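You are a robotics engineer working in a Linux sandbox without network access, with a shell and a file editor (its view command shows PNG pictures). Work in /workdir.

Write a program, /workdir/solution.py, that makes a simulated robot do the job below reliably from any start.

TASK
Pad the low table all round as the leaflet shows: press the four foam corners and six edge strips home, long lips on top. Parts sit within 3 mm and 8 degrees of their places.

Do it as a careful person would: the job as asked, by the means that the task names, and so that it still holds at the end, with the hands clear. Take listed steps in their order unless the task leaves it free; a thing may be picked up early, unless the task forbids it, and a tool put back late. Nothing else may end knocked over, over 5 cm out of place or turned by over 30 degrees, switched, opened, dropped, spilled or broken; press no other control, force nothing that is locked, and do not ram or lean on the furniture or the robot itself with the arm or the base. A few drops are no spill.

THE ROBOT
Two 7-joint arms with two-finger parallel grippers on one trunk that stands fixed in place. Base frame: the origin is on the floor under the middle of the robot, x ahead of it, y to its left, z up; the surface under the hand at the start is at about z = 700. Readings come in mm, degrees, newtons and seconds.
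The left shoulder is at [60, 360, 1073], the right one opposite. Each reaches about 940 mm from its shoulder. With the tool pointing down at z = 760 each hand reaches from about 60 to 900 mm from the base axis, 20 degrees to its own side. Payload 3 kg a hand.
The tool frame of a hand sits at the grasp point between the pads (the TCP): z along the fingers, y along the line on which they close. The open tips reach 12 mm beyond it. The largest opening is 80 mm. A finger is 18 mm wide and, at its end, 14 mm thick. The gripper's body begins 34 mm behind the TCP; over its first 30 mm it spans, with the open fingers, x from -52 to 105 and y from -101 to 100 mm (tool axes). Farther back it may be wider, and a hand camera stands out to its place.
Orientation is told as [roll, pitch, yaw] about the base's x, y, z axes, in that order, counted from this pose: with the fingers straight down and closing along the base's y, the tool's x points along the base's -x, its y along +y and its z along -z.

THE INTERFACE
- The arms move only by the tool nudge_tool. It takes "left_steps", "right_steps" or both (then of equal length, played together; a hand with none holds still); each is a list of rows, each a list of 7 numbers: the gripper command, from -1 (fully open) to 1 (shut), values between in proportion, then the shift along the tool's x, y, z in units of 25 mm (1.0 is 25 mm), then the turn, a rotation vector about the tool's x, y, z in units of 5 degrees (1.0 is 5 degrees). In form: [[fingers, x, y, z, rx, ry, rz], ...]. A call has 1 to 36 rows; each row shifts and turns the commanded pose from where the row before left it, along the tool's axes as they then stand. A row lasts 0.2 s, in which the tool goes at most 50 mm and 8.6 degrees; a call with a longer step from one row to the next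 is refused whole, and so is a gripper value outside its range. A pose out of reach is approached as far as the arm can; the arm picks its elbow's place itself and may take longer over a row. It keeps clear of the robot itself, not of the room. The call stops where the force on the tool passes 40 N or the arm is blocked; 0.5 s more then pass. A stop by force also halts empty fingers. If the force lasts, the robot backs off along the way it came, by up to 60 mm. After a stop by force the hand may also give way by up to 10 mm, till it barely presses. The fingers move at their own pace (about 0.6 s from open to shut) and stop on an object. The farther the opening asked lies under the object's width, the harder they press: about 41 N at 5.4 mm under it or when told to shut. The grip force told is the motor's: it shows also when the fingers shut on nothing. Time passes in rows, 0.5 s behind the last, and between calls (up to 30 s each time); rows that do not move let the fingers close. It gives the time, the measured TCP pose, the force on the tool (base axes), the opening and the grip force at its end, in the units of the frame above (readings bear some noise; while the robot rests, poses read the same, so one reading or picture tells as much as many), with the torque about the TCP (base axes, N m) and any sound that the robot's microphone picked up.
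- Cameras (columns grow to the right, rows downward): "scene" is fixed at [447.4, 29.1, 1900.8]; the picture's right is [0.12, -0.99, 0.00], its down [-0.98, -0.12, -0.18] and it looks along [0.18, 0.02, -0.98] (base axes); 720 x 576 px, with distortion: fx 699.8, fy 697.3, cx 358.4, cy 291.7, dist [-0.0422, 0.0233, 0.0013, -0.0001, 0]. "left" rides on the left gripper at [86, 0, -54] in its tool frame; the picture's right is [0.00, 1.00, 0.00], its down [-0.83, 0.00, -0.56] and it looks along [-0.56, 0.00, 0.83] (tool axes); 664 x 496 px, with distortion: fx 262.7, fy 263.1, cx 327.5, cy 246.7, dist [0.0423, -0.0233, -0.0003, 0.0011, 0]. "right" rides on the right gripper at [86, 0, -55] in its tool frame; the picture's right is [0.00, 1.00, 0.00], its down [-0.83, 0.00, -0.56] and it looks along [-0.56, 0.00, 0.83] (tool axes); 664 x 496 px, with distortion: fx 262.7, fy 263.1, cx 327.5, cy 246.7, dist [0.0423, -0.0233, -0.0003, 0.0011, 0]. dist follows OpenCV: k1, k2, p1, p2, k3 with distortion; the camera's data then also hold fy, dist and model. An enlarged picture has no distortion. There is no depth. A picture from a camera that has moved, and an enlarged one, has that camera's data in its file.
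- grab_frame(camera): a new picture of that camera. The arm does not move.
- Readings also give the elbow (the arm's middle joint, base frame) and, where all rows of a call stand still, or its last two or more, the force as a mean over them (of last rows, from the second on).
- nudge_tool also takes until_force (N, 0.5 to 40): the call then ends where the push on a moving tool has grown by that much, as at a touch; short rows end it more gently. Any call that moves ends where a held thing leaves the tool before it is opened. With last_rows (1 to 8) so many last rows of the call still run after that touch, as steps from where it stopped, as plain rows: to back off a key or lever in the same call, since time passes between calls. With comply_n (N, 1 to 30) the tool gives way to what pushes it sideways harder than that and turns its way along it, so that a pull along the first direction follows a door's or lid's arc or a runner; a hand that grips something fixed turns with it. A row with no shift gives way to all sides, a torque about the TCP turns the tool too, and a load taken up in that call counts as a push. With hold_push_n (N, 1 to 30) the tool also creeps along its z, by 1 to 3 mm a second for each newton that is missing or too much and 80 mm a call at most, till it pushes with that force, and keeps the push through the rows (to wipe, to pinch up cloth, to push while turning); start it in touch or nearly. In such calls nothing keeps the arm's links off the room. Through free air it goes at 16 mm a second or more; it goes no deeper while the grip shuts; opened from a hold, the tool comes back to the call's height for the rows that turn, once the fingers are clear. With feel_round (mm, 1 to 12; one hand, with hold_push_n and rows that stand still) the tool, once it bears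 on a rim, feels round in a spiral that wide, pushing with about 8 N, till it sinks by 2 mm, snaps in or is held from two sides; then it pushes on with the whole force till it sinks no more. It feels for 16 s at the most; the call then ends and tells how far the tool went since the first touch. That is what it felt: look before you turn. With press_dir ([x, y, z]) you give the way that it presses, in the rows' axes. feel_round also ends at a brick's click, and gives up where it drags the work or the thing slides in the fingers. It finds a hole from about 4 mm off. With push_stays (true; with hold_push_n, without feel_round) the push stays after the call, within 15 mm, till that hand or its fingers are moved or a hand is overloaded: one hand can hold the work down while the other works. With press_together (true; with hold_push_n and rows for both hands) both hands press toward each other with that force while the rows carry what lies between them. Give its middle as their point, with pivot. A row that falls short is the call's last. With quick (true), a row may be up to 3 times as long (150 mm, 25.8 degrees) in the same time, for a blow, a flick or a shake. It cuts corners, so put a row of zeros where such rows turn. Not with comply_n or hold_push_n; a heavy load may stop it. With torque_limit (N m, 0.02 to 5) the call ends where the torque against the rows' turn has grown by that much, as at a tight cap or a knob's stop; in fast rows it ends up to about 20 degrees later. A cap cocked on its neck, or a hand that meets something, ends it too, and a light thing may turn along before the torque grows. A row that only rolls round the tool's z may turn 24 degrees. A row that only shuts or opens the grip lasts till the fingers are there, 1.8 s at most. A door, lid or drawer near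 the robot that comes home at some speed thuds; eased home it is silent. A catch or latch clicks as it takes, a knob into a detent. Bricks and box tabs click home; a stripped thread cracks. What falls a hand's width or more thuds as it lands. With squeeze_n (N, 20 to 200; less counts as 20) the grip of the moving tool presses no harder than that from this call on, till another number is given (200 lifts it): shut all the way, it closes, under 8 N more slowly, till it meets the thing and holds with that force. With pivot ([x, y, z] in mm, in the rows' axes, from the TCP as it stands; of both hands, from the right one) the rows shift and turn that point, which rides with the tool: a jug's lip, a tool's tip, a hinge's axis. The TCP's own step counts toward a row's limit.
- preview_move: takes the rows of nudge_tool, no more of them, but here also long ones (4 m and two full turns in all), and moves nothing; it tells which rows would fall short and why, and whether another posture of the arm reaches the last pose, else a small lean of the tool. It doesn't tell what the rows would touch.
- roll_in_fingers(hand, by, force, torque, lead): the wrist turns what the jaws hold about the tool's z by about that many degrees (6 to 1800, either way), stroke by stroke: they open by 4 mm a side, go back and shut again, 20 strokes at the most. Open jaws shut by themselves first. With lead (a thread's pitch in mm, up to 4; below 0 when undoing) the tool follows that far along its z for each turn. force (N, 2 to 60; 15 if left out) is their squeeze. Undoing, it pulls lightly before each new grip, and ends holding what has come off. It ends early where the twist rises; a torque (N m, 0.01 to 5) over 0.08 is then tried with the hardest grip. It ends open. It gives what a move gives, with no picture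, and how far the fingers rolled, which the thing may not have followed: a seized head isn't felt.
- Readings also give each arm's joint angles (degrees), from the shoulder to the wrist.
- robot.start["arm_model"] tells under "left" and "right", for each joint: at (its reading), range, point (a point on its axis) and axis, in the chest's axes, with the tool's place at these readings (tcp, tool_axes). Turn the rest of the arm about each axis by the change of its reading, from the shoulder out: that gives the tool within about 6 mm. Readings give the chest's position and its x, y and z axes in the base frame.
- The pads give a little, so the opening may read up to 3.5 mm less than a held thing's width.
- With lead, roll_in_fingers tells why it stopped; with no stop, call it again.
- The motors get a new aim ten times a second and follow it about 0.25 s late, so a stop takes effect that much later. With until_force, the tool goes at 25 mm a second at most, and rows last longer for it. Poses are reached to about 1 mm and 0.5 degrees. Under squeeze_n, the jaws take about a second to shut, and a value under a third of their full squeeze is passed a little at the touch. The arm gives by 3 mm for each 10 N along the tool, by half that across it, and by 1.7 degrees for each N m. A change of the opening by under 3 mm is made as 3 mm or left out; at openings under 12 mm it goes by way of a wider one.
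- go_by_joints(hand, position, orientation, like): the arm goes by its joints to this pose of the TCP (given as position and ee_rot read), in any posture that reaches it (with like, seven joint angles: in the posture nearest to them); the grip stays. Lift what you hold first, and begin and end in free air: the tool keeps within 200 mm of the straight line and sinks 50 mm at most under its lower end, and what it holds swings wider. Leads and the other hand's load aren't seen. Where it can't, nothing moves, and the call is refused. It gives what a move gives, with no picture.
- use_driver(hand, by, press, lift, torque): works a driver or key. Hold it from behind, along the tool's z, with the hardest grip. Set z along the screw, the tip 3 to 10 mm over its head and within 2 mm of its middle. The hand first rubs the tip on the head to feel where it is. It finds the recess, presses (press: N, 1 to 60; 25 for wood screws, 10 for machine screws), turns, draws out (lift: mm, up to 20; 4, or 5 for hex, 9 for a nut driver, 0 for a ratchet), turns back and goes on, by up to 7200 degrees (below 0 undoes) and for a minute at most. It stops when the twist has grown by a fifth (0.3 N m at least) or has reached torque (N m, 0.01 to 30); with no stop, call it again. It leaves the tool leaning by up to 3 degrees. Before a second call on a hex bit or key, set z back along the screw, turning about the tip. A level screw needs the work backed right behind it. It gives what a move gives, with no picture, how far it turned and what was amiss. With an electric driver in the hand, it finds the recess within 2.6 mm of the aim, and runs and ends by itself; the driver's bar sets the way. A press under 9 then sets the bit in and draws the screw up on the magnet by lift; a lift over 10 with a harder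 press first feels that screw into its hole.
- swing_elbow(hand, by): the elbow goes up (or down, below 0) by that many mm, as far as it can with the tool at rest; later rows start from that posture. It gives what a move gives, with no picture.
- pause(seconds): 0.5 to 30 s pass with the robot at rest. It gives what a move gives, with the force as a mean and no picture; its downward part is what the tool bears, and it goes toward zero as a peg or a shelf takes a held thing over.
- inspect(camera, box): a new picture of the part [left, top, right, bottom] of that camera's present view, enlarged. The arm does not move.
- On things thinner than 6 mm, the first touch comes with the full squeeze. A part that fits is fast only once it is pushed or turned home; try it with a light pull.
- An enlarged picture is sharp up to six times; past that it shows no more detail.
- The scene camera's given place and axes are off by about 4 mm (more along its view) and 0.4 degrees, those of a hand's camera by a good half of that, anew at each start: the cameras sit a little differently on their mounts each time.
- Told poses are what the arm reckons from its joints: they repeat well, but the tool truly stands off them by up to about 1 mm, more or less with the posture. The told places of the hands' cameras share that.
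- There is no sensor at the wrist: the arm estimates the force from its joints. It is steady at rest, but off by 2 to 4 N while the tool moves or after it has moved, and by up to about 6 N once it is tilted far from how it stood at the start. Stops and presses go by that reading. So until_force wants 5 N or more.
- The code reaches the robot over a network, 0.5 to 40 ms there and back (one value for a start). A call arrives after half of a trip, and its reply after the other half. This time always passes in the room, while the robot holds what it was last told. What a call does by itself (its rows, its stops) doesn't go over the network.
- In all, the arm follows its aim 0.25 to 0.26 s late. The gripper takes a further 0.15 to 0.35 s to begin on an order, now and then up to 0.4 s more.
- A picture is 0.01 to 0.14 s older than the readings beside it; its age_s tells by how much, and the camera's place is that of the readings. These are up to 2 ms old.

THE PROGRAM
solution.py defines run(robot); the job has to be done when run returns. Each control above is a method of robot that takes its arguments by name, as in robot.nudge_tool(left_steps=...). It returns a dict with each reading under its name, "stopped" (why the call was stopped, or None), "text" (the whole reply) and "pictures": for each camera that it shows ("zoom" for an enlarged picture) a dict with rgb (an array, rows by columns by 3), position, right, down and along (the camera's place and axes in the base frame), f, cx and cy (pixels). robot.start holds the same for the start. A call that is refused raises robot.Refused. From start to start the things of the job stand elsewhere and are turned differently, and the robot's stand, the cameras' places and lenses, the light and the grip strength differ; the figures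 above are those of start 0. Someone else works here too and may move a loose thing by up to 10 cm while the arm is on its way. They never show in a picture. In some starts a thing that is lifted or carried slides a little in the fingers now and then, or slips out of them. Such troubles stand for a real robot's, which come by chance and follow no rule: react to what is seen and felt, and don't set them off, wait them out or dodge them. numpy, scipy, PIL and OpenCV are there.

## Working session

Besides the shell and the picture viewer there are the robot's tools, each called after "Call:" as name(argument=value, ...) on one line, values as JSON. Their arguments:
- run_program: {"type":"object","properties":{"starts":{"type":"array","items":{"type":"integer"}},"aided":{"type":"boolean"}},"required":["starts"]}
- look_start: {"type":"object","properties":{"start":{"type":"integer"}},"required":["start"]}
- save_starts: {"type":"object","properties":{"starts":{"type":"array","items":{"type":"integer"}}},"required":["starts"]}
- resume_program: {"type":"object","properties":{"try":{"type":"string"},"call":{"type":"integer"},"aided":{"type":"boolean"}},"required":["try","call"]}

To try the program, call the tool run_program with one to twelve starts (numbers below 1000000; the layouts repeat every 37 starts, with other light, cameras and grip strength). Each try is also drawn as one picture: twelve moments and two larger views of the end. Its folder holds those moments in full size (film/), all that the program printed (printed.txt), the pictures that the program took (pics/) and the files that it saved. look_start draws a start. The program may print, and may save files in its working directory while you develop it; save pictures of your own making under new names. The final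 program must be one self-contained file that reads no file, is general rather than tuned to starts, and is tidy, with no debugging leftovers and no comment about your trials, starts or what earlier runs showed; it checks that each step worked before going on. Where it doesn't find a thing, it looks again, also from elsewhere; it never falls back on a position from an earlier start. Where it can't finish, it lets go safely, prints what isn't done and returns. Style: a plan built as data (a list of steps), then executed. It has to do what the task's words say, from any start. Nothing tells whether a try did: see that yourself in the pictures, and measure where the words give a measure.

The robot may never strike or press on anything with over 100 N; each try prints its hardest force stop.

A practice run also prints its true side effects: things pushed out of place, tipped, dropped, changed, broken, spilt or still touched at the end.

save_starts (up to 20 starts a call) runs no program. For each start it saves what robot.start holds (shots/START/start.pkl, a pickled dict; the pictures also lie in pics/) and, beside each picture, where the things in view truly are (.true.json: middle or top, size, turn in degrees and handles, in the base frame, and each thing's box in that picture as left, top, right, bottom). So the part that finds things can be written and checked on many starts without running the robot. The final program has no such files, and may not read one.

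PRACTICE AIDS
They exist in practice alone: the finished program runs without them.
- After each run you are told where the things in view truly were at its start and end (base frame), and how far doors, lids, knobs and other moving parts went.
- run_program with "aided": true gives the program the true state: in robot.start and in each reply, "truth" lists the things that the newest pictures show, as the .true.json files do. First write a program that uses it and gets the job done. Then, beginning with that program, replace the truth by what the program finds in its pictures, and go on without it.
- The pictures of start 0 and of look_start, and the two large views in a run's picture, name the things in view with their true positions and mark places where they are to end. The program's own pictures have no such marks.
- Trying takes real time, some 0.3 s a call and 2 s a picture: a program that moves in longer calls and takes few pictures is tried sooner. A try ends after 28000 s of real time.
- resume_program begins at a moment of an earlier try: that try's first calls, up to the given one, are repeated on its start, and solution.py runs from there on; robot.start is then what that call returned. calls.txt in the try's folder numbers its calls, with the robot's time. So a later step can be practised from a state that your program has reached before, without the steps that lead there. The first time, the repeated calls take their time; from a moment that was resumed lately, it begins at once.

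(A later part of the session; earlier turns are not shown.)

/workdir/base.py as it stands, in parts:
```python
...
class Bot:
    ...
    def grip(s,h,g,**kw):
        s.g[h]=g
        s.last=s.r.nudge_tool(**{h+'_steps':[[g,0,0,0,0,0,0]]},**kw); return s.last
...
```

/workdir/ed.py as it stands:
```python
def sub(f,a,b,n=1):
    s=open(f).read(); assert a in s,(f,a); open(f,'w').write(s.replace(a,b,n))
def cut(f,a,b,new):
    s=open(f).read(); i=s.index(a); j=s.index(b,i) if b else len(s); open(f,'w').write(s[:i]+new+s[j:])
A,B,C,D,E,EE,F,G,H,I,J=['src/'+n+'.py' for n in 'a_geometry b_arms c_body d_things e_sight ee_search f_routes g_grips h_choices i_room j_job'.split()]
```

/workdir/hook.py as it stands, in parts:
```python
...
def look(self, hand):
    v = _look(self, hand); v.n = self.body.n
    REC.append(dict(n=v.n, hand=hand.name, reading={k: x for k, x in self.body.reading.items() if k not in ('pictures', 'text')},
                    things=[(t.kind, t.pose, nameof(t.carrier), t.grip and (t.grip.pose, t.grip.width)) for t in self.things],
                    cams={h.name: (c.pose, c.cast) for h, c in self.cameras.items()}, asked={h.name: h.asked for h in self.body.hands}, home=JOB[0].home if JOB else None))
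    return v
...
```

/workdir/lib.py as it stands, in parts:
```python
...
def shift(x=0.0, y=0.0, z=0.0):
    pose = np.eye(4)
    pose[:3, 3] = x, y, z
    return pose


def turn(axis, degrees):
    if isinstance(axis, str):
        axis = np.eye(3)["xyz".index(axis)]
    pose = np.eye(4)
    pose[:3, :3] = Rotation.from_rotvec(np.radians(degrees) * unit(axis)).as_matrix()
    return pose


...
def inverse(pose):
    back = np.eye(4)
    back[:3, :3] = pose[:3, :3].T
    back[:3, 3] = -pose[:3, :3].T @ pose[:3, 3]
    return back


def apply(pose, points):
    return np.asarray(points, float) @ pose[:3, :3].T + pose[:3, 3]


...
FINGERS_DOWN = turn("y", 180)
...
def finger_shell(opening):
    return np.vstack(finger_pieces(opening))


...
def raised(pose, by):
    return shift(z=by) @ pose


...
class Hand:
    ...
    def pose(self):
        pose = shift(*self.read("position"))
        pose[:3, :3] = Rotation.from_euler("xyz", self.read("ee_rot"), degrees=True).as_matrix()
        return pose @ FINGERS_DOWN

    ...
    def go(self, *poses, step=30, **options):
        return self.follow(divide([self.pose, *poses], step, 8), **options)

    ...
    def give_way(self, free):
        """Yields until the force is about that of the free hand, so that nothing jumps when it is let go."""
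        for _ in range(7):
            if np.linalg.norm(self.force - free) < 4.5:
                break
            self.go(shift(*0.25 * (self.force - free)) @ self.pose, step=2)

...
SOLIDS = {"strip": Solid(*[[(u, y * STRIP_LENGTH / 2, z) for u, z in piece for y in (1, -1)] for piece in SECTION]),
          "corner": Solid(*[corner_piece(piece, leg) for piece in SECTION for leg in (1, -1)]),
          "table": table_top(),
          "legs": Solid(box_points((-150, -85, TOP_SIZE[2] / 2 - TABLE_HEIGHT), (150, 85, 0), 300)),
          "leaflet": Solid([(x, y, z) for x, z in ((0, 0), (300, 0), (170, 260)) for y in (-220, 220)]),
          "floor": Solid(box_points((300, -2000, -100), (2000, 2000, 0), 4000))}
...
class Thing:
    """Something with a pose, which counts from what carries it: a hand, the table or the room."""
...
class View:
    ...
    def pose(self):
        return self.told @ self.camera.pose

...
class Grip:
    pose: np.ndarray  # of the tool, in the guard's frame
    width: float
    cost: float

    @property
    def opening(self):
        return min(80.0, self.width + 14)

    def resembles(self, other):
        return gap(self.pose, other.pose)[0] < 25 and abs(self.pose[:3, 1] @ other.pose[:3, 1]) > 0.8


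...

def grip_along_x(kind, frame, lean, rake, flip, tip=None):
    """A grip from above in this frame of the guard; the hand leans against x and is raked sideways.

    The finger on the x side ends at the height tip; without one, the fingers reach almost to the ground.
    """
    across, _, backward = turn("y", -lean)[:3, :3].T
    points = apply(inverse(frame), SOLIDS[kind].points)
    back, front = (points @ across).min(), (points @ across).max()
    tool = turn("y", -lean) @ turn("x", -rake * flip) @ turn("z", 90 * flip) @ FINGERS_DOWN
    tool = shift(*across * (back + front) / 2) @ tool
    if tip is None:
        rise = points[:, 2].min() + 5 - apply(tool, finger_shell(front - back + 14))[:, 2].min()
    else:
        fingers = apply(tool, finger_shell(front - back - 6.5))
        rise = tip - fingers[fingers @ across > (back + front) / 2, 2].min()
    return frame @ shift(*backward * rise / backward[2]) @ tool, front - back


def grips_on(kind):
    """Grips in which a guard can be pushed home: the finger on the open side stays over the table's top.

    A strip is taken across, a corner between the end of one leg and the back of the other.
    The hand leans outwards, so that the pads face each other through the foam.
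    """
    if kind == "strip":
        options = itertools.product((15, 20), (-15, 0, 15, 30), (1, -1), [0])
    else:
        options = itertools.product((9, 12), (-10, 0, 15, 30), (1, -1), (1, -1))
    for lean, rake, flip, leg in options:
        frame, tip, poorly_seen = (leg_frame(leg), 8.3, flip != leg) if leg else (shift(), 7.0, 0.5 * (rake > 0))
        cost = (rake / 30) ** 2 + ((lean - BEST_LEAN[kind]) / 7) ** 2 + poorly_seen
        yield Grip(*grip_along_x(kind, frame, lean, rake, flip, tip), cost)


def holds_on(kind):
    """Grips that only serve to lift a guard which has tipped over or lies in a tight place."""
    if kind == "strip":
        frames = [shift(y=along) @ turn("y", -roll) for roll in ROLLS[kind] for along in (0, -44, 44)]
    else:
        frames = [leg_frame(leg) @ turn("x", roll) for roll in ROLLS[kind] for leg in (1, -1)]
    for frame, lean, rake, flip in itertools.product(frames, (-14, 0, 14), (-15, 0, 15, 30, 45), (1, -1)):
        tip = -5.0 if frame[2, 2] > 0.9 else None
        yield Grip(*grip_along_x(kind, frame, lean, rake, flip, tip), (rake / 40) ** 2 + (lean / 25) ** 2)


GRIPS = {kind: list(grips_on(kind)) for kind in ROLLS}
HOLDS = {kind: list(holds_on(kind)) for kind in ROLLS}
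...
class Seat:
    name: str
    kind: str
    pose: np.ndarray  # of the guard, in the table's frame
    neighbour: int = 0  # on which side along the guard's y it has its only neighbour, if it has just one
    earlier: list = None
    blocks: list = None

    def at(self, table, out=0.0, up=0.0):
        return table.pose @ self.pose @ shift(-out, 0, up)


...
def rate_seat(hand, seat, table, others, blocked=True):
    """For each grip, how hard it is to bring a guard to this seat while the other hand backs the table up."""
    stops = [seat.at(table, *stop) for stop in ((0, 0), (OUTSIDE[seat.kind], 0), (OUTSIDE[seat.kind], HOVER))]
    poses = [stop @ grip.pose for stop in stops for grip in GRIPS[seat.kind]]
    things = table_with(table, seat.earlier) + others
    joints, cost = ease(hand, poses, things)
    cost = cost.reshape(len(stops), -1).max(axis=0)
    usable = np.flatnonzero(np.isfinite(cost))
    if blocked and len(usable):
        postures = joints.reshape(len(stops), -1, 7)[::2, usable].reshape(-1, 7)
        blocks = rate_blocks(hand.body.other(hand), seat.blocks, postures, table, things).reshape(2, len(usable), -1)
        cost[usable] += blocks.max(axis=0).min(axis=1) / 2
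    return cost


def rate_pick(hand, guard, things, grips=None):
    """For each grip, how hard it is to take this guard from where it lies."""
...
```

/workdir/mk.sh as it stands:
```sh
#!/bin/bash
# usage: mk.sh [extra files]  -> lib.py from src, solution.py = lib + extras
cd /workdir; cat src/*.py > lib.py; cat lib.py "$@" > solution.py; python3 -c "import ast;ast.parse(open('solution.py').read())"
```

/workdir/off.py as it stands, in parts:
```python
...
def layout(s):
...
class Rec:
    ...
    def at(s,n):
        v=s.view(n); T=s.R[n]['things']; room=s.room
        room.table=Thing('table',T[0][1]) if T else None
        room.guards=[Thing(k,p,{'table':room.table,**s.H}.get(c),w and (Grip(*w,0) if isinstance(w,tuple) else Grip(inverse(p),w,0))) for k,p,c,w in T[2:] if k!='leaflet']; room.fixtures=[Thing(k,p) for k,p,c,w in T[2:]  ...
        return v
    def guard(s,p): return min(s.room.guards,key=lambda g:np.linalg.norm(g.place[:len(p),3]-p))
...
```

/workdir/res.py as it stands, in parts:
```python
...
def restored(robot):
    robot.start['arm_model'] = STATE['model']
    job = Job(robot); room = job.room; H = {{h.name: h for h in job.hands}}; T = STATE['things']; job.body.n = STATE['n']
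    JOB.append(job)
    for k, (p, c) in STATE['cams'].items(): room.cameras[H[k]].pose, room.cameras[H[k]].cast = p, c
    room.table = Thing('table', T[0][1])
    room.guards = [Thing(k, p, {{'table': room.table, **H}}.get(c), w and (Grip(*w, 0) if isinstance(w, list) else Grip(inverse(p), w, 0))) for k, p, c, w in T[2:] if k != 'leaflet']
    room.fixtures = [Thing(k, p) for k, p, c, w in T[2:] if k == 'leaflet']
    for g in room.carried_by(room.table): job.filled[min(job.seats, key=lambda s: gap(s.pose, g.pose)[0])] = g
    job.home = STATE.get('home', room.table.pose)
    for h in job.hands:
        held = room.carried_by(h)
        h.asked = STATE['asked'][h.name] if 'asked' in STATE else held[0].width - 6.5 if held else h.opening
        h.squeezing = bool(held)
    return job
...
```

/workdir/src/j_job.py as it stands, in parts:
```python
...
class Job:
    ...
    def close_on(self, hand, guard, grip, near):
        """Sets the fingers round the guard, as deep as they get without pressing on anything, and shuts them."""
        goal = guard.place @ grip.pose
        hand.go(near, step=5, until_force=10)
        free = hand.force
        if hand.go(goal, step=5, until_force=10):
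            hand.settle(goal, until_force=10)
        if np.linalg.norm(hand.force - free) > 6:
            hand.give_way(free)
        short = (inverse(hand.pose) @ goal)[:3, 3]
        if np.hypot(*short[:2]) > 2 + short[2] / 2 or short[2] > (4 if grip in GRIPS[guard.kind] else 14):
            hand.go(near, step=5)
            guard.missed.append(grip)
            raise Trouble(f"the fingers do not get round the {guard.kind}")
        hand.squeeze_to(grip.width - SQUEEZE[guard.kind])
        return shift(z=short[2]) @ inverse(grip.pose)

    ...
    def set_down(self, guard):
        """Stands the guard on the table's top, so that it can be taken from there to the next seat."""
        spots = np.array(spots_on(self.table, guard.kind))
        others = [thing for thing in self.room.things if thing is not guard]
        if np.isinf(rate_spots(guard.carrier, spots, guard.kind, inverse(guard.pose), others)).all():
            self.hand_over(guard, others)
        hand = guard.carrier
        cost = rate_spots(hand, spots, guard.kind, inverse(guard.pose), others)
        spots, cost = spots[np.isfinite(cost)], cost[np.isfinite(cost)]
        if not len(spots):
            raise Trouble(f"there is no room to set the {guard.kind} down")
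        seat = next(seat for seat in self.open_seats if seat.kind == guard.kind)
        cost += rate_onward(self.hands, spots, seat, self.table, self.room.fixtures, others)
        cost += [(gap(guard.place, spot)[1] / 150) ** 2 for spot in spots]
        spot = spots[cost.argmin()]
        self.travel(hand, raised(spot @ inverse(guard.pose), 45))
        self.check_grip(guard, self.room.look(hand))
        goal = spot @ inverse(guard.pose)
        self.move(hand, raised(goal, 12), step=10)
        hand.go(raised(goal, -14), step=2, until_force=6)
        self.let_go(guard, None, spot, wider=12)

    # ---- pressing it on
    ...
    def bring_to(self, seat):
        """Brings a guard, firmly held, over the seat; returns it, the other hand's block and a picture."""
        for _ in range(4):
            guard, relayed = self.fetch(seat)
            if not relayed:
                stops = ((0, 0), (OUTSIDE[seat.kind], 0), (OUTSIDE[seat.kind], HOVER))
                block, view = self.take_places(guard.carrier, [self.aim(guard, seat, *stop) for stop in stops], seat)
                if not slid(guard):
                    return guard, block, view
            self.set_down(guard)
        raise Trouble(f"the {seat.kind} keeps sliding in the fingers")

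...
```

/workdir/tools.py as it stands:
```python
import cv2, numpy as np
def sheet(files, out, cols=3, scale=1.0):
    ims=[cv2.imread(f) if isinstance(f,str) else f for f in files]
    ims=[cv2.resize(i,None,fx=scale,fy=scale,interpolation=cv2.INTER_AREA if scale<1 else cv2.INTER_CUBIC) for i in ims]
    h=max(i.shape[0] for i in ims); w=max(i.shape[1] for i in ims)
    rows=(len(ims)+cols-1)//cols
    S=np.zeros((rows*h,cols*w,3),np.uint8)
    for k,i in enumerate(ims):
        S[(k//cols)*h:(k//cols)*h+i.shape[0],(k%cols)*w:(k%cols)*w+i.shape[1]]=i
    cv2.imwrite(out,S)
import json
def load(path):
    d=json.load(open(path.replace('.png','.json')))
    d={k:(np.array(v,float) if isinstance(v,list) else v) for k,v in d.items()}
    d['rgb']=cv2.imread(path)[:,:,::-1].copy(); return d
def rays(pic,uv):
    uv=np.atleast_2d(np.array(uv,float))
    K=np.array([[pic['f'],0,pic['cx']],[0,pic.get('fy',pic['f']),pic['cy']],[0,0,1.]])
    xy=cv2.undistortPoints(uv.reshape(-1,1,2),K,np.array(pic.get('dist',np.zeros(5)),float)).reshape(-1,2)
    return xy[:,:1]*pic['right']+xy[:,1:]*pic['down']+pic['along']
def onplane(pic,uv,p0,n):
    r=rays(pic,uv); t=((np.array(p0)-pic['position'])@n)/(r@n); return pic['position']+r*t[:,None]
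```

```bash
cd /workdir; cat > e3.py <<'E'
from ed import *
cut(G,'def grip_along_x(','def grips_on(','''def grip_along_x(kind, frame, lean, rake, flip, tip):
    """A grip from above in this frame of the guard; the hand leans against x and is raked sideways.

    The finger on the x side ends at the height tip, or higher where the fingers would come too near the ground.
    """
    across, _, backward = turn("y", -lean)[:3, :3].T
    points = apply(inverse(frame), SOLIDS[kind].points)
    back, front = (points @ across).min(), (points @ across).max()
    tool = turn("y", -lean) @ turn("x", -rake * flip) @ turn("z", 90 * flip) @ FINGERS_DOWN
    tool = shift(*across * (back + front) / 2) @ tool
    shut, opened = (apply(tool, finger_shell(front - back + more)) for more in (-6.5, 14))
    rise = max(tip - shut[shut @ across > (back + front) / 2, 2].min(), points[:, 2].min() + 3.5 - opened[:, 2].min())
    return frame @ shift(*backward * rise / backward[2]) @ tool, front - back


''')
cut(G,'    for frame, lean, rake, flip in itertools.product(frames, (-14, 0, 14)','GRIPS = {','''    for frame in frames:
        upright = frame[2, 2] > 0.9
        leans = (-14, 0, 14, 23) if upright and kind == "strip" else (-14, 0, 14)
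        for lean, rake, flip in itertools.product(leans, (-15, 0, 15, 30, 45), (1, -1)):
            cost = (rake / 40) ** 2 + (lean / 25) ** 2
            yield Grip(*grip_along_x(kind, frame, lean, rake, flip, -5.0 if upright else -12.0), cost)


''')
sub(J,'''            hand.give_way(free)
        short''','''            hand.give_way(free)
            hand.go(hand.pose @ shift(z=-1.5))
        short''')
sub(J,'''        hand.go(raised(goal, -14), step=2, until_force=6)
''','''        hand.go(raised(goal, -14), step=2, until_force=6)
        hand.go(raised(hand.pose, 1.5))
''')
sub(G,'''    blocks: list = None
''','''    blocks: list = None
    tried: list = field(default_factory=list)  # the hands and grips with which guards have been brought to it
''')
sub(H,'''    cost = cost.reshape(len(stops), -1).max(axis=0)
''','''    cost = cost.reshape(len(stops), -1).max(axis=0) + [0.6 * seat.tried.count((hand, grip)) for grip in GRIPS[seat.kind]]
''')
sub(J,'''            if not relayed:
''','''            if not relayed:
                seat.tried.append((guard.carrier, guard.grip))
''')
E
python3 e3.py; ./mk.sh; cat > t53.py <<'E'
from off import *
np.set_printoptions(precision=1,suppress=True,linewidth=200)
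for k in GRIPS: print(k,len(GRIPS[k]),len(HOLDS[k]),np.array([apply(g.pose,finger_shell(g.opening))[:,2].min()+17.2 for g in GRIPS[k][::2]]))
tb,G,b=layout(10)
F=[Thing('leaflet',shift(G[4].pose[0,3]+80,G[0].pose[1,3]-335,715))]
for dx in (0,5,10,15,20):
  out=[]
  for g,h in ((G[4],b.hands[0]),(G[5],b.hands[1])):
    g=Thing('strip',shift(dx)@g.pose)
    c=rate_pick(h,g,F); k=rate_pick(h,g,F,HOLDS['strip'])
    out+=[g.pose[:2,3],round(c.min(),1),int(np.isfinite(c).sum()),round(k.min(),1),k.argmin()]
  print(*out)
E
python3 t53.py
```

```text
strip 16 480 [10.  10.  10.  10.   5.1  5.1  5.1  5.1]
corner 32 120 [12.2 12.2 12.2 12.2 12.2 12.2 12.2 12.2  7.8  7.8  7.8  7.8  7.8  7.8  7.8  7.8]
[905. 515.] 1.2 2 1.4 73 [ 905. -155.] inf 0 1.7 70
[910. 515.] inf 0 1.6 73 [ 910. -155.] inf 0 1.9 70
[915. 515.] inf 0 1.8 73 [ 915. -155.] inf 0 inf 0
[920. 515.] inf 0 inf 0 [ 920. -155.] inf 0 inf 0
[925. 515.] inf 0 inf 0 [ 925. -155.] inf 0 inf 0
```

```bash
cd /workdir; cat > e4.py <<'E'
from ed import *
sub(G,'''    width: float
    cost: float

    @property
    def opening(self):
        return min(80.0, self.width + 14)
''','''    width: float
    opening: float
    cost: float
''')
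sub(G,'def grip_along_x(kind, frame, lean, rake, flip, tip):','def grip_along_x(kind, frame, lean, rake, flip, tip, play=14):')
sub(G,'''    shut, opened = (apply(tool, finger_shell(front - back + more)) for more in (-6.5, 14))
    rise = max(tip - shut[shut @ across > (back + front) / 2, 2].min(), points[:, 2].min() + 3.5 - opened[:, 2].min())
    return frame @ shift(*backward * rise / backward[2]) @ tool, front - back
''','''    opening = min(80.0, front - back + play)
    shut, opened = (apply(tool, finger_shell(width)) for width in (front - back - 6.5, opening))
    rise = max(tip - shut[shut @ across > (back + front) / 2, 2].min(), points[:, 2].min() + 3 - opened[:, 2].min())
    return frame @ shift(*backward * rise / backward[2]) @ tool, front - back, opening
''')
sub(G,'(-14, 0, 14, 23) if','(-14, 0, 14, 22, 25) if')
sub(G,'''            cost = (rake / 40) ** 2 + (lean / 25) ** 2
            yield Grip(*grip_along_x(kind, frame, lean, rake, flip, -5.0 if upright else -12.0), cost)
''','''            tip, play = -5.0 if upright else -12.0, 8 if lean > 20 else 14
            yield Grip(*grip_along_x(kind, frame, lean, rake, flip, tip, play), (rake / 40) ** 2 + (lean / 20) ** 2)
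''')
sub(G,'for along in (0, -44, 44)]','for along in (0, -48, 48)]')
sub(G,'has tipped over or lies in a tight place','has tipped over, lies in a tight place or far away')
sub('hook.py','(t.grip.pose, t.grip.width))','(t.grip.pose, t.grip.width, t.grip.opening))')
sub('res.py','Grip(*w, 0) if','Grip(*(w + [w[1] + 14])[:3], 0) if')
sub('off.py','Grip(*w,0) if','Grip(*(w+(w[1]+14,))[:3],0) if')
E
python3 e4.py; ./mk.sh; python3 t53.py; ./mk.sh hook.py
```

```text
strip 16 510 [10.  10.  10.  10.   5.1  5.1  5.1  5.1]
corner 32 120 [12.2 12.2 12.2 12.2 12.2 12.2 12.2 12.2  7.8  7.8  7.8  7.8  7.8  7.8  7.8  7.8]
[905. 515.] 1.2 2 1.9 83 [ 905. -155.] inf 0 2.2 80
[910. 515.] inf 0 2.1 83 [ 910. -155.] inf 0 2.5 90
[915. 515.] inf 0 2.3 93 [ 915. -155.] inf 0 2.8 90
[920. 515.] inf 0 2.6 93 [ 920. -155.] inf 0 inf 0
[925. 515.] inf 0 inf 0 [ 925. -155.] inf 0 inf 0
```

Call:
run_program(starts=[10,24,27,12,25,31,16,17,2,8,30,32], aided=true)

```text
start 10: the program ran to its end; ended at 1171 s after 854 calls; force stops 0; side effects: none; picture: runs/041_start10/film.png
truly, at the start (base frame, mm): low table middle [650.0, 153.0, 780.0], turned -8.0 degrees; foam corner piece middle [668.0, 455.0, 732.0], turned 41.0 degrees; foam corner piece middle [667.0, -106.0, 732.0], turned 44.0 degrees; foam corner piece middle [667.0, -204.0, 732.0], turned 47.0 degrees; foam corner piece middle [666.0, 549.0, 732.0], turned 50.0 degrees; foam edge strip middle [761.0, 515.0, 732.0], turned -88.0 degrees; foam edge strip middle [761.0, -155.0, 732.0], turned -93.0 degrees; foam edge strip middle [833.0, 515.0, 732.0], turned -91.0 degrees; foam edge strip middle [833.0, -155.0, 732.0], turned -88.0 degrees; foam edge strip middle [905.0, 514.0, 732.0],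 turned -93.0 degrees; foam edge strip middle [905.0, -155.0, 732.0], turned -91.0 degrees
truly, at the end (base frame, mm): low table middle [535.0, 161.0, 780.0], turned 4.0 degrees; foam corner piece middle [703.0, 282.0, 857.0], turned 139.0 degrees; foam corner piece middle [718.0, 63.0, 857.0], turned 49.0 degrees; foam corner piece middle [360.0, 39.0, 837.0], turned -41.0 degrees; foam corner piece middle [344.0, 257.0, 837.0], turned -131.0 degrees; foam edge strip middle [721.0, 174.0, 858.0], turned 94.0 degrees; foam edge strip middle [610.0, 46.0, 851.0], turned 4.0 degrees; foam edge strip middle [342.0, 147.0, 837.0], turned -86.0 degrees; foam edge strip middle [469.0, 36.0, 843.0], turned 4.0 degrees; foam edge strip middle [596.0, 198.0, 874.0], turned -136.0 degrees; foam edge strip middle [505.0, 164.0, 868.0], turned -60.0 degrees; spray bottle trigger middle [884.0, -581.0, 925.0], turned to -0.0 degrees (shut 0.0, open 20.0); spare corner guard middle [659.0, -439.0, 719.0], turned -134.0 degrees; guard tray middle [705.0, -495.0, 717.0], turned -90.0 degrees; sponge middle [622.0, -335.0, 716.0]; spare corner guard middle [752.0, -553.0, 719.0], turned 44.0 degrees
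truly, parts that move: spray bottle trigger turns from 0 (shut) to 20 (open) degrees: -0 at the start, -0 to -0 on the way, -0 at the end
press on the other strip of the first long side: stopped in row 3 (right hand): the held thing left the tool; the commanded pose is now the measured one
press on one strip of the second long side: stopped in row 8 (right hand): the held thing left the tool; the commanded pose is now the measured one
press on one strip of the second long side: the strip is not where it was
press on one strip of the second long side: there is no room to set the strip down
press on one strip of the second long side: there is no room to set the strip down
press on one strip of the second long side: the strip is not seen in the fingers
press on one strip of the second long side: the strip is not seen in the fingers
press on one strip of the second long side: the strip is not seen in the fingers
while giving up: the strip is not seen in the fingers
Not done: press on one strip of the second long side; press on the other strip of the second long side; put the table back; look the padding over; take the hands away

start 24: the program ran to its end; ended at 2538 s after 1610 calls; force stops 1, the hardest at 40 N; side effects: none; picture: runs/041_start24/film.png
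truly, at the start (base frame, mm): low table middle [652.0, 20.0, 788.0], turned -168.0 degrees; foam corner piece middle [618.0, 255.0, 732.0], turned 41.0 degrees; foam corner piece middle [617.0, -306.0, 732.0], turned 44.0 degrees; foam corner piece middle [617.0, -404.0, 732.0], turned 47.0 degrees; foam corner piece middle [616.0, 349.0, 732.0], turned 50.0 degrees; foam edge strip middle [711.0, 315.0, 732.0], turned -88.0 degrees; foam edge strip middle [711.0, -355.0, 732.0], turned -93.0 degrees; foam edge strip middle [783.0, 315.0, 732.0], turned -91.0 degrees; foam edge strip middle [783.0, -355.0, 732.0], turned -88.0 degrees; foam edge strip middle [855.0, 315.0, 732.0], turned -93.0 degrees; foam edge strip middle [855.0, -355.0, 732.0], turned -91.0 degrees; sponge middle [572.0, -535.0, 716.0]
truly, at the end (base frame, mm): low table middle [531.0, 30.0, 780.0], turned 179.0 degrees; foam corner piece middle [709.0, 136.0, 857.0], turned 134.0 degrees; foam corner piece middle [705.0, -83.0, 857.0], turned 44.0 degrees; foam corner piece middle [345.0, -76.0, 837.0], turned -46.0 degrees; foam corner piece middle [349.0, 143.0, 837.0], turned -136.0 degrees; foam edge strip middle [717.0, 26.0, 858.0], turned 89.0 degrees; foam edge strip middle [600.0, 148.0, 851.0], turned 179.0 degrees; foam edge strip middle [497.0, 21.0, 868.0], turned -19.0 degrees; foam edge strip middle [595.0, -91.0, 851.0], turned -1.0 degrees; foam edge strip middle [338.0, 33.0, 837.0], turned -91.0 degrees; foam edge strip middle [455.0, -88.0, 843.0], turned -1.0 degrees; sponge middle [572.0, -535.0, 716.0]; spare corner guard middle [609.0, -639.0, 719.0], turned -134.0 degrees; spray bottle trigger middle [834.0, -781.0, 925.0], turned to -0.0 degrees (shut 0.0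, open 20.0); guard tray middle [655.0, -695.0, 717.0], turned -90.0 degrees
truly, parts that move: spray bottle trigger turns from 0 (shut) to 20 (open) degrees: -0 at the start, -0 to -0 on the way, -0 at the end
press on one strip of the first long side: the strip is not where it was
press on the strip of the other short side: the strip is not where it was
press on one strip of the second long side: the strip is not where it was
press on one strip of the second long side: the strip is not where it was
press on the other strip of the second long side: the strip is not in the fingers
press on the other strip of the second long side: the strip is not where it was
press on the other strip of the second long side: stopped in row 4 (right hand): the held thing left the tool; the commanded pose is now the measured one
press on the other strip of the second long side: the strip is not in the fingers
press on the other strip of the second long side: the strip is not in the fingers
press on the other strip of the second long side: the strip is not where it was
press on the other strip of the second long side: the strip is not in the fingers
Not done: press on the other strip of the second long side; put the table back; look the padding over; take the hands away

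start 27: the program ran to its end; ended at 865 s after 609 calls; force stops 0; side effects: none; picture: runs/041_start27/film.png
truly, at the start (base frame, mm): low table middle [626.0, 193.0, 780.0], turned -5.0 degrees; foam corner piece middle [618.0, 405.0, 732.0], turned 41.0 degrees; foam corner piece middle [617.0, -156.0, 732.0], turned 44.0 degrees; foam corner piece middle [617.0, -254.0, 732.0], turned 47.0 degrees; foam corner piece middle [616.0, 499.0, 732.0], turned 50.0 degrees; foam edge strip middle [711.0, 465.0, 732.0], turned -88.0 degrees; foam edge strip middle [711.0, -205.0, 732.0], turned -93.0 degrees; foam edge strip middle [783.0, 465.0, 732.0], turned -91.0 degrees; foam edge strip middle [783.0, -205.0, 732.0], turned -88.0 degrees; foam edge strip middle [855.0, 465.0, 732.0], turned -93.0 degrees; foam edge strip middle [855.0, -205.0, 732.0], turned -91.0 degrees; sponge middle [572.0, -385.0, 716.0]
truly, at the end (base frame, mm): low table middle [546.0, 103.0, 780.0], turned 17.0 degrees; foam corner piece middle [682.0, 260.0, 857.0], turned 152.0 degrees; foam corner piece middle [746.0, 50.0, 857.0], turned 62.0 degrees; foam corner piece middle [902.0, 31.0, 742.0], turned 124.0 degrees; foam corner piece middle [402.0, -56.0, 837.0], turned -28.0 degrees; foam edge strip middle [711.0, 465.0, 732.0], turned -88.0 degrees; foam edge strip middle [644.0, 9.0, 851.0], turned 17.0 degrees; foam edge strip middle [783.0, 465.0, 732.0], turned -91.0 degrees; foam edge strip middle [510.0, -33.0, 843.0], turned 17.0 degrees; foam edge strip middle [855.0, 465.0, 732.0], turned -93.0 degrees; foam edge strip middle [855.0, -205.0, 732.0], turned -91.0 degrees; spray bottle trigger middle [834.0, -631.0, 925.0], turned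 to -0.0 degrees (shut 0.0, open 20.0); spare corner guard middle [609.0, -489.0, 719.0], turned -134.0 degrees; sponge middle [572.0, -385.0, 716.0]; guard tray middle [655.0, -545.0, 717.0], turned -90.0 degrees; spare corner guard middle [702.0, -603.0, 719.0], turned 44.0 degrees
truly, parts that move: spray bottle trigger turns from 0 (shut) to 20 (open) degrees: -0 at the start, -0 to -0 on the way, -0 at the end
press on one corner of the first long side: stopped in row 13 (right hand): the held thing left the tool; the commanded pose is now the measured one
press on the other corner of the second long side: no corner can be brought there
press on the other corner of the second long side: no corner can be brought there
press on the other corner of the second long side: no corner can be brought there
press on the other corner of the second long side: no corner can be brought there
press on the other corner of the second long side: no corner can be brought there
press on the other corner of the second long side: no corner can be brought there
press on the other corner of the second long side: no corner can be brought there
Not done: press on the other corner of the second long side; press on the strip of one short side; press on the strip of the other short side; press on one strip of the second long side; press on the other strip of the second long side; put the table back; look the padding over; take the hands away

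start 12: the program ran to its end; ended at 769 s after 549 calls; force stops 0; side effects: none; picture: runs/041_start12/film.png
truly, at the start (base frame, mm): low table middle [605.0, 126.0, 787.0], turned -9.0 degrees; foam corner piece middle [568.0, 405.0, 732.0], turned 41.0 degrees; foam corner piece middle [567.0, -156.0, 732.0], turned 44.0 degrees; foam corner piece middle [567.0, -254.0, 732.0], turned 47.0 degrees; foam corner piece middle [566.0, 499.0, 732.0], turned 50.0 degrees; foam edge strip middle [661.0, 465.0, 732.0], turned -88.0 degrees; foam edge strip middle [661.0, -205.0, 732.0], turned -93.0 degrees; foam edge strip middle [733.0, 465.0, 732.0], turned -91.0 degrees; foam edge strip middle [733.0, -205.0, 732.0], turned -88.0 degrees; foam edge strip middle [805.0, 465.0, 732.0], turned -93.0 degrees; foam edge strip middle [805.0, -205.0, 732.0], turned -91.0 degrees
truly, at the end (base frame, mm): low table middle [568.0, 122.0, 780.0], turned 3.0 degrees; foam corner piece middle [390.0, 3.0, 837.0], turned -42.0 degrees; foam corner piece middle [839.0, 19.0, 733.0], turned 25.0 degrees; foam corner piece middle [750.0, 23.0, 857.0], turned 48.0 degrees; foam corner piece middle [738.0, 242.0, 857.0], turned 138.0 degrees; foam edge strip middle [661.0, 465.0, 732.0], turned -88.0 degrees; foam edge strip middle [641.0, 7.0, 851.0], turned 3.0 degrees; foam edge strip middle [733.0, 465.0, 732.0], turned -91.0 degrees; foam edge strip middle [566.0, 87.0, 870.0], turned 4.0 degrees; foam edge strip middle [805.0, 465.0, 732.0], turned -93.0 degrees; foam edge strip middle [500.0, -1.0, 843.0], turned 3.0 degrees; spray bottle trigger middle [784.0, -631.0, 925.0], turned to -0.0 degrees (shut 0.0, open 20.0); spare corner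 guard middle [559.0, -489.0, 719.0], turned -134.0 degrees; guard tray middle [605.0, -545.0, 717.0], turned -90.0 degrees; spray bottle middle [790.0, -595.0, 835.0], turned 80.0 degrees; sponge middle [522.0, -385.0, 716.0]
truly, parts that move: spray bottle trigger turns from 0 (shut) to 20 (open) degrees: -0 at the start, -0 to -0 on the way, -0 at the end
one corner of the first long side: stopped in row 5 (right hand): the held thing left the tool; the commanded pose is now the measured one
press on one corner of the first long side: the corner has come off the edge
press on the other strip of the first long side: the strip is not where it was
press on the other corner of the second long side: no corner can be brought there
press on the other corner of the second long side: no corner can be brought there
press on the other corner of the second long side: no corner can be brought there
press on the other corner of the second long side: no corner can be brought there
press on the other corner of the second long side: no corner can be brought there
press on the other corner of the second long side: no corner can be brought there
press on the other corner of the second long side: no corner can be brought there
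Not done: press on the other corner of the second long side; press on the strip of one short side; press on the strip of the other short side; press on one strip of the second long side; press on the other strip of the second long side; put the table back; look the padding over; take the hands away

start 25: the program ran to its end; ended at 1268 s after 930 calls; force stops 0; side effects: none; picture: runs/041_start25/film.png
truly, at the start (base frame, mm): low table middle [661.0, 76.0, 788.0], turned 150.0 degrees; foam corner piece middle [618.0, 355.0, 732.0], turned 41.0 degrees; foam corner piece middle [617.0, -206.0, 732.0], turned 44.0 degrees; foam corner piece middle [617.0, -304.0, 732.0], turned 47.0 degrees; foam corner piece middle [616.0, 449.0, 732.0], turned 50.0 degrees; foam edge strip middle [711.0, 415.0, 732.0], turned -88.0 degrees; foam edge strip middle [711.0, -255.0, 732.0], turned -93.0 degrees; foam edge strip middle [783.0, 415.0, 732.0], turned -91.0 degrees; foam edge strip middle [783.0, -255.0, 732.0], turned -88.0 degrees; foam edge strip middle [855.0, 415.0, 732.0], turned -93.0 degrees; foam edge strip middle [855.0, -255.0, 732.0], turned -91.0 degrees
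truly, at the end (base frame, mm): low table middle [664.0, 81.0, 788.0], turned 149.0 degrees; foam corner piece middle [449.0, 77.0, 838.0], turned -76.0 degrees; foam corner piece middle [757.0, -109.0, 855.0], turned 14.0 degrees; foam corner piece middle [869.0, 79.0, 872.0], turned 104.0 degrees; foam corner piece middle [561.0, 265.0, 856.0], turned -166.0 degrees; foam edge strip middle [496.0, 176.0, 846.0], turned -121.0 degrees; foam edge strip middle [537.0, 12.0, 842.0], turned -31.0 degrees; foam edge strip middle [780.0, 144.0, 868.0], turned 149.0 degrees; foam edge strip middle [821.0, -20.0, 864.0], turned 59.0 degrees; foam edge strip middle [660.0, 216.0, 861.0], turned 149.0 degrees; foam edge strip middle [658.0, -61.0, 849.0], turned -31.0 degrees; spare corner guard middle [609.0, -539.0, 719.0], turned -134.0 degrees; sponge middle [572.0, -435.0, 716.0]; guard tray middle [655.0, -595.0, 717.0], turned -90.0 degrees; spare corner guard middle [702.0, -653.0, 719.0], turned 44.0 degrees; spray bottle middle [840.0, -645.0, 835.0], turned 80.0 degrees
truly, parts that move: spray bottle trigger turns from 0 (shut) to 20 (open) degrees: -0 at the start, -0 to -0 on the way, -0 at the end
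one strip of the first long side: stopped in row 3 (right hand): the force on the tool changed by as much as was asked; the commanded pose now lies on the row's line, as far along as the tool got
press on one strip of the first long side: the strip has slid in the fingers
press on the other corner of the second long side: stopped in row 11 (left hand): the held thing left the tool; the commanded pose is now the measured one

start 31: the program ran to its end; ended at 1293 s after 965 calls; force stops 0; side effects: none; picture: runs/041_start31/film.png
truly, at the start (base frame, mm): low table middle [655.0, 149.0, 788.0], turned -168.0 degrees; foam corner piece middle [618.0, 405.0, 732.0], turned 41.0 degrees; foam corner piece middle [617.0, -156.0, 732.0], turned 44.0 degrees; foam corner piece middle [617.0, -254.0, 732.0], turned 47.0 degrees; foam corner piece middle [616.0, 499.0, 732.0], turned 50.0 degrees; foam edge strip middle [711.0, 465.0, 732.0], turned -88.0 degrees; foam edge strip middle [711.0, -205.0, 732.0], turned -93.0 degrees; foam edge strip middle [783.0, 465.0, 732.0], turned -91.0 degrees; foam edge strip middle [783.0, -205.0, 732.0], turned -88.0 degrees; foam edge strip middle [855.0, 465.0, 732.0], turned -93.0 degrees; foam edge strip middle [855.0, -205.0, 732.0], turned -91.0 degrees
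truly, at the end (base frame, mm): low table middle [657.0, 148.0, 788.0], turned -169.0 degrees; foam corner piece middle [855.0, 76.0, 855.0], turned 56.0 degrees; foam corner piece middle [459.0, 220.0, 855.0], turned -124.0 degrees; foam corner piece middle [502.0, 5.0, 855.0], turned -34.0 degrees; foam corner piece middle [812.0, 292.0, 855.0], turned 146.0 degrees; foam edge strip middle [702.0, 279.0, 855.0], turned -169.0 degrees; foam edge strip middle [612.0, 17.0, 855.0], turned 11.0 degrees; foam edge strip middle [843.0, 186.0, 855.0], turned 101.0 degrees; foam edge strip middle [471.0, 110.0, 855.0], turned -79.0 degrees; foam edge strip middle [564.0, 251.0, 855.0], turned -169.0 degrees; foam edge strip middle [750.0, 45.0, 855.0], turned 11.0 degrees; spray bottle trigger middle [834.0, -631.0, 925.0], turned to -0.0 degrees (shut 0.0, open 20.0); spare corner guard middle [609.0, -489.0, 719.0], turned -134.0 degrees; sponge middle [572.0, -385.0, 716.0]; guard tray middle [655.0, -545.0, 717.0], turned -90.0 degrees; spare corner guard middle [702.0, -603.0, 719.0], turned 44.0 degrees
truly, parts that move: spray bottle trigger turns from 0 (shut) to 20 (open) degrees: -0 at the start, -0 to -0 on the way, -0 at the end
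press on one strip of the second long side: the strip is not where it was
press on the other strip of the second long side: the strip is not where it was

start 16: the program ran to its end; ended at 1243 s after 918 calls; force stops 0; side effects: none; picture: runs/041_start16/film.png
truly, at the start (base frame, mm): low table middle [560.0, 87.0, 780.0], turned -16.0 degrees; foam corner piece middle [568.0, 355.0, 732.0], turned 41.0 degrees; foam corner piece middle [567.0, -206.0, 732.0], turned 44.0 degrees; foam corner piece middle [567.0, -304.0, 732.0], turned 47.0 degrees; foam corner piece middle [566.0, 449.0, 732.0], turned 50.0 degrees; foam edge strip middle [661.0, 415.0, 732.0], turned -88.0 degrees; foam edge strip middle [661.0, -255.0, 732.0], turned -93.0 degrees; foam edge strip middle [733.0, 415.0, 732.0], turned -91.0 degrees; foam edge strip middle [733.0, -255.0, 732.0], turned -88.0 degrees; foam edge strip middle [805.0, 415.0, 732.0], turned -93.0 degrees; foam edge strip middle [805.0, -255.0, 732.0], turned -91.0 degrees
truly, at the end (base frame, mm): low table middle [561.0, 86.0, 780.0], turned -16.0 degrees; foam corner piece middle [760.0, 143.0, 857.0], turned 119.0 degrees; foam corner piece middle [700.0, -68.0, 857.0], turned 29.0 degrees; foam corner piece middle [354.0, 31.0, 837.0], turned -61.0 degrees; foam corner piece middle [414.0, 241.0, 837.0], turned -151.0 degrees; foam edge strip middle [658.0, 182.0, 851.0], turned 164.0 degrees; foam edge strip middle [592.0, -48.0, 851.0], turned -16.0 degrees; foam edge strip middle [375.0, 139.0, 837.0], turned -106.0 degrees; foam edge strip middle [457.0, -9.0, 843.0], turned -16.0 degrees; foam edge strip middle [522.0, 221.0, 843.0], turned 164.0 degrees; foam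 edge strip middle [739.0, 34.0, 858.0], turned 74.0 degrees; spray bottle trigger middle [783.0, -681.0, 925.0], turned to -0.0 degrees (shut 0.0, open 20.0); spare corner guard middle [559.0, -539.0, 719.0], turned -134.0 degrees; sponge middle [522.0, -435.0, 716.0]; guard tray middle [605.0, -595.0, 717.0], turned -90.0 degrees; spray bottle middle [790.0, -645.0, 835.0], turned 80.0 degrees
truly, parts that move: spray bottle trigger turns from 0 (shut) to 20 (open) degrees: -0 at the start, -0 to -0 on the way, -0 at the end
press on one corner of the first long side: the corner is not where it was
press on the strip of the other short side: stopped in row 9 (left hand): the held thing left the tool; the commanded pose is now the measured one

start 17: the program ran to its end; ended at 980 s after 763 calls; force stops 0; side effects: none; picture: runs/041_start17/film.png
truly, at the start (base frame, mm): low table middle [637.0, 66.0, 780.0], turned -171.0 degrees; foam corner piece middle [668.0, 405.0, 732.0], turned 41.0 degrees; foam corner piece middle [667.0, -156.0, 732.0], turned 44.0 degrees; foam corner piece middle [667.0, -254.0, 732.0], turned 47.0 degrees; foam corner piece middle [666.0, 499.0, 732.0], turned 50.0 degrees; foam edge strip middle [761.0, 465.0, 732.0], turned -88.0 degrees; foam edge strip middle [761.0, -205.0, 732.0], turned -93.0 degrees; foam edge strip middle [833.0, 465.0, 732.0], turned -91.0 degrees; foam edge strip middle [833.0, -205.0, 732.0], turned -88.0 degrees; foam edge strip middle [905.0, 464.0, 732.0], turned -93.0 degrees; foam edge strip middle [905.0, -205.0, 732.0], turned -91.0 degrees; sponge middle [622.0, -385.0, 716.0]; spare corner guard middle [659.0, -489.0, 719.0], turned -134.0 degrees
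truly, at the end (base frame, mm): low table middle [638.0, 66.0, 780.0], turned -172.0 degrees; foam corner piece middle [440.0, 148.0, 837.0], turned -127.0 degrees; foam corner piece middle [472.0, -69.0, 837.0], turned -37.0 degrees; foam corner piece middle [828.0, -17.0, 857.0], turned 53.0 degrees; foam corner piece middle [796.0, 200.0, 857.0], turned 143.0 degrees; foam edge strip middle [822.0, 93.0, 858.0], turned 98.0 degrees; foam edge strip middle [721.0, -42.0, 851.0], turned 8.0 degrees; foam edge strip middle [687.0, 194.0, 851.0], turned -172.0 degrees; foam edge strip middle [447.0, 38.0, 837.0], turned -82.0 degrees; foam edge strip middle [547.0, 173.0, 843.0], turned -172.0 degrees; foam edge strip middle [582.0, -63.0, 843.0], turned 8.0 degrees; spare corner guard middle [659.0, -489.0, 719.0], turned -134.0 degrees; sponge middle [622.0, -385.0, 716.0]; guard tray middle [705.0, -545.0, 717.0], turned -90.0 degrees; spare corner guard middle [752.0, -603.0, 719.0], turned 44.0 degrees; spray bottle middle [890.0, -595.0, 835.0], turned 80.0 degrees
truly, parts that move: spray bottle trigger turns from 0 (shut) to 20 (open) degrees: -0 at the start, -0 to -0 on the way, -0 at the end

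start 2: the program ran to its end; ended at 1981 s after 1349 calls; force stops 0; side effects: none; picture: runs/041_start2/film.png
truly, at the start (base frame, mm): low table middle [678.0, 41.0, 788.0], turned 91.0 degrees; foam corner piece middle [568.0, 305.0, 732.0], turned 41.0 degrees; foam corner piece middle [567.0, -256.0, 732.0], turned 44.0 degrees; foam corner piece middle [567.0, -354.0, 732.0], turned 47.0 degrees; foam corner piece middle [566.0, 399.0, 732.0], turned 50.0 degrees; foam edge strip middle [661.0, 365.0, 732.0], turned -88.0 degrees; foam edge strip middle [661.0, -305.0, 732.0], turned -93.0 degrees; foam edge strip middle [733.0, 365.0, 732.0], turned -91.0 degrees; foam edge strip middle [733.0, -305.0, 732.0], turned -88.0 degrees; foam edge strip middle [805.0, 365.0, 732.0], turned -93.0 degrees; foam edge strip middle [805.0, -305.0, 732.0], turned -91.0 degrees
truly, at the end (base frame, mm): low table middle [477.0, 45.0, 781.0], turned 81.0 degrees; foam corner piece middle [605.0, 209.0, 858.0], turned 126.0 degrees; foam corner piece middle [551.0, -148.0, 861.0], turned 37.0 degrees; foam corner piece middle [335.0, -115.0, 837.0], turned -54.0 degrees; foam corner piece middle [389.0, 241.0, 835.0], turned -143.0 degrees; foam edge strip middle [498.0, 235.0, 846.0], turned 171.0 degrees; foam edge strip middle [441.0, -141.0, 849.0], turned -9.0 degrees; foam edge strip middle [598.0, 99.0, 860.0], turned 81.0 degrees; foam edge strip middle [363.0, 134.0, 834.0], turned -99.0 degrees; foam edge strip middle [342.0, -5.0, 835.0], turned -99.0 degrees; foam edge strip middle [577.0, -41.0, 861.0], turned 81.0 degrees; spray bottle trigger middle [784.0, -731.0, 925.0], turned to -0.0 degrees (shut 0.0, open 20.0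); sponge middle [522.0, -485.0, 716.0]; spare corner guard middle [559.0, -589.0, 719.0], turned -134.0 degrees; guard tray middle [605.0, -645.0, 717.0], turned -90.0 degrees; spray bottle middle [790.0, -695.0, 835.0], turned 80.0 degrees
truly, parts that move: spray bottle trigger turns from 0 (shut) to 20 (open) degrees: -0 at the start, -0 to -0 on the way, -0 at the end
press on one strip of the first long side: the strip is not where it was
the strip of the other short side: the strip has tipped in the fingers
press on the strip of the other short side: the strip has slid in the fingers
press on the other strip of the second long side: the strip is not in the fingers
press on the other strip of the second long side: the strip is not in the fingers
press on the other strip of the second long side: the strip has not snapped on
press on the other strip of the second long side: the strip is not in the fingers
press on the other strip of the second long side: stopped in row 3 (right hand): the held thing left the tool; the commanded pose is now the measured one
press on the other strip of the second long side: stopped in row 3 (right hand): the held thing left the tool; the commanded pose is now the measured one
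press on the other strip of the second long side: stopped in row 3 (right hand): the held thing left the tool; the commanded pose is now the measured one
Not done: press on the other strip of the second long side; put the table back; look the padding over; take the hands away

start 8: the program ran to its end; ended at 974 s after 638 calls; force stops 0; side effects: none; picture: runs/041_start8/film.png
truly, at the start (base frame, mm): low table middle [607.0, -32.0, 787.0], turned 94.0 degrees; foam corner piece middle [618.0, 255.0, 732.0], turned 41.0 degrees; foam corner piece middle [617.0, -306.0, 732.0], turned 44.0 degrees; foam corner piece middle [617.0, -404.0, 732.0], turned 47.0 degrees; foam corner piece middle [616.0, 349.0, 732.0], turned 50.0 degrees; foam edge strip middle [711.0, 315.0, 732.0], turned -88.0 degrees; foam edge strip middle [711.0, -355.0, 732.0], turned -93.0 degrees; foam edge strip middle [783.0, 315.0, 732.0], turned -91.0 degrees; foam edge strip middle [783.0, -355.0, 732.0], turned -88.0 degrees; foam edge strip middle [855.0, 315.0, 732.0], turned -93.0 degrees; foam edge strip middle [855.0, -355.0, 732.0], turned -91.0 degrees; sponge middle [572.0, -535.0, 716.0]
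truly, at the end (base frame, mm): low table middle [510.0, -71.0, 779.0], turned 117.0 degrees; foam corner piece middle [684.0, -185.0, 857.0], turned 72.0 degrees; foam corner piece middle [326.0, 38.0, 836.0], turned -108.0 degrees; foam corner piece middle [489.0, -284.0, 838.0], turned -18.0 degrees; foam corner piece middle [547.0, 358.0, 734.0], turned 10.0 degrees; foam edge strip middle [431.0, -190.0, 836.0], turned -63.0 degrees; foam edge strip middle [367.0, -65.0, 835.0], turned -63.0 degrees; foam edge strip middle [783.0, 315.0, 732.0], turned -91.0 degrees; foam edge strip middle [783.0, -355.0, 732.0], turned -88.0 degrees; foam edge strip middle [855.0, 315.0, 732.0], turned -93.0 degrees; foam edge strip middle [855.0, -355.0, 732.0], turned -91.0 degrees; sponge middle [572.0, -535.0, 716.0]; spare corner guard middle [609.0, -639.0, 719.0], turned -134.0 degrees; guard tray middle [655.0, -695.0, 717.0], turned -90.0 degrees
truly, parts that move: spray bottle trigger turns from 0 (shut) to 20 (open) degrees: -0 at the start, -0 to -0 on the way, -0 at the end
one corner of the first long side: stopped in row 5 (right hand): the held thing left the tool; the commanded pose is now the measured one
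press on one corner of the first long side: the corner has come off the edge
press on one corner of the first long side: the corner is not where it was
press on the other corner of the first long side: stopped in row 9 (left hand): the held thing left the tool; the commanded pose is now the measured one
press on the other corner of the second long side: no corner can be brought there
press on the other corner of the second long side: no corner can be brought there
press on the other corner of the second long side: no corner can be brought there
press on the other corner of the second long side: no corner can be brought there
press on the other corner of the second long side: no corner can be brought there
press on the other corner of the second long side: no corner can be brought there
press on the other corner of the second long side: no corner can be brought there
Not done: press on the other corner of the second long side; press on the strip of one short side; press on the strip of the other short side; press on one strip of the second long side; press on the other strip of the second long side; put the table back; look the padding over; take the hands away

start 30: the program ran to its end; ended at 1407 s after 1054 calls; force stops 0; side effects: none; picture: runs/041_start30/film.png
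truly, at the start (base frame, mm): low table middle [669.0, 262.0, 788.0], turned -179.0 degrees; foam corner piece middle [618.0, 455.0, 732.0], turned 41.0 degrees; foam corner piece middle [617.0, -106.0, 732.0], turned 44.0 degrees; foam corner piece middle [617.0, -204.0, 732.0], turned 47.0 degrees; foam corner piece middle [616.0, 549.0, 732.0], turned 50.0 degrees; foam edge strip middle [711.0, 515.0, 732.0], turned -88.0 degrees; foam edge strip middle [711.0, -155.0, 732.0], turned -93.0 degrees; foam edge strip middle [783.0, 515.0, 732.0], turned -91.0 degrees; foam edge strip middle [783.0, -155.0, 732.0], turned -88.0 degrees; foam edge strip middle [855.0, 515.0, 732.0], turned -93.0 degrees; foam edge strip middle [855.0, -155.0, 732.0], turned -91.0 degrees
truly, at the end (base frame, mm): low table middle [669.0, 263.0, 788.0], turned -179.0 degrees; foam corner piece middle [487.0, 369.0, 855.0], turned -134.0 degrees; foam corner piece middle [491.0, 150.0, 855.0], turned -44.0 degrees; foam corner piece middle [851.0, 156.0, 855.0], turned 46.0 degrees; foam corner piece middle [848.0, 375.0, 855.0], turned 136.0 degrees; foam edge strip middle [859.0, 266.0, 855.0], turned 91.0 degrees; foam edge strip middle [742.0, 144.0, 855.0], turned 1.0 degrees; foam edge strip middle [738.0, 383.0, 855.0], turned -179.0 degrees; foam edge strip middle [601.0, 142.0, 855.0], turned 1.0 degrees; foam edge strip middle [597.0, 381.0, 855.0], turned -179.0 degrees; foam edge strip middle [479.0, 260.0, 855.0], turned -89.0 degrees; spray bottle trigger middle [834.0, -581.0, 925.0], turned to -0.0 degrees (shut 0.0, open 20.0); spare corner guard middle [609.0, -439.0, 719.0], turned -134.0 degrees; guard tray middle [655.0, -495.0, 717.0], turned -90.0 degrees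; spare corner guard middle [702.0, -553.0, 719.0], turned 44.0 degrees; sponge middle [572.0, -335.0, 716.0]
truly, parts that move: spray bottle trigger turns from 0 (shut) to 20 (open) degrees: -0 at the start, -0 to -0 on the way, -0 at the end
press on the other corner of the second long side: stopped in row 13 (left hand): the held thing left the tool; the commanded pose is now the measured one
press on the other corner of the second long side: the corner has slid in the fingers
press on the other corner of the second long side: the corner has slid in the fingers
the strip of the other short side: the table has moved
the strip of the other short side: the table has moved

start 32: the program ran to its end; ended at 1065 s after 782 calls; force stops 0; side effects: none; picture: runs/041_start32/film.png
truly, at the start (base frame, mm): low table middle [692.0, 174.0, 788.0], turned -11.0 degrees; foam corner piece middle [618.0, 455.0, 732.0], turned 41.0 degrees; foam corner piece middle [617.0, -106.0, 732.0], turned 44.0 degrees; foam corner piece middle [617.0, -204.0, 732.0], turned 47.0 degrees; foam corner piece middle [616.0, 549.0, 732.0], turned 50.0 degrees; foam edge strip middle [711.0, 515.0, 732.0], turned -88.0 degrees; foam edge strip middle [711.0, -155.0, 732.0], turned -93.0 degrees; foam edge strip middle [783.0, 515.0, 732.0], turned -91.0 degrees; foam edge strip middle [783.0, -155.0, 732.0], turned -88.0 degrees; foam edge strip middle [855.0, 515.0, 732.0], turned -93.0 degrees; foam edge strip middle [855.0, -155.0, 732.0], turned -91.0 degrees
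truly, at the end (base frame, mm): low table middle [693.0, 174.0, 788.0], turned -11.0 degrees; foam corner piece middle [890.0, 248.0, 855.0], turned 124.0 degrees; foam corner piece middle [849.0, 32.0, 855.0], turned 34.0 degrees; foam corner piece middle [495.0, 100.0, 855.0], turned -56.0 degrees; foam corner piece middle [536.0, 316.0, 855.0], turned -146.0 degrees; foam edge strip middle [879.0, 138.0, 855.0], turned 79.0 degrees; foam edge strip middle [740.0, 43.0, 855.0], turned -11.0 degrees; foam edge strip middle [784.0, 278.0, 855.0], turned 169.0 degrees; foam edge strip middle [601.0, 70.0, 855.0], turned -11.0 degrees; foam edge strip middle [646.0, 305.0, 855.0], turned 169.0 degrees; foam edge strip middle [506.0, 210.0, 855.0], turned -101.0 degrees; spray bottle trigger middle [834.0, -581.0, 925.0], turned to -0.0 degrees (shut 0.0, open 20.0); spare corner guard middle [609.0, -439.0, 719.0], turned -134.0 degrees; guard tray middle [655.0, -495.0, 717.0], turned -90.0 degrees; spare corner guard middle [702.0, -553.0, 719.0], turned 44.0 degrees; sponge middle [572.0, -335.0, 716.0]
truly, parts that move: spray bottle trigger turns from 0 (shut) to 20 (open) degrees: -0 at the start, -0 to -0 on the way, -0 at the end
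```

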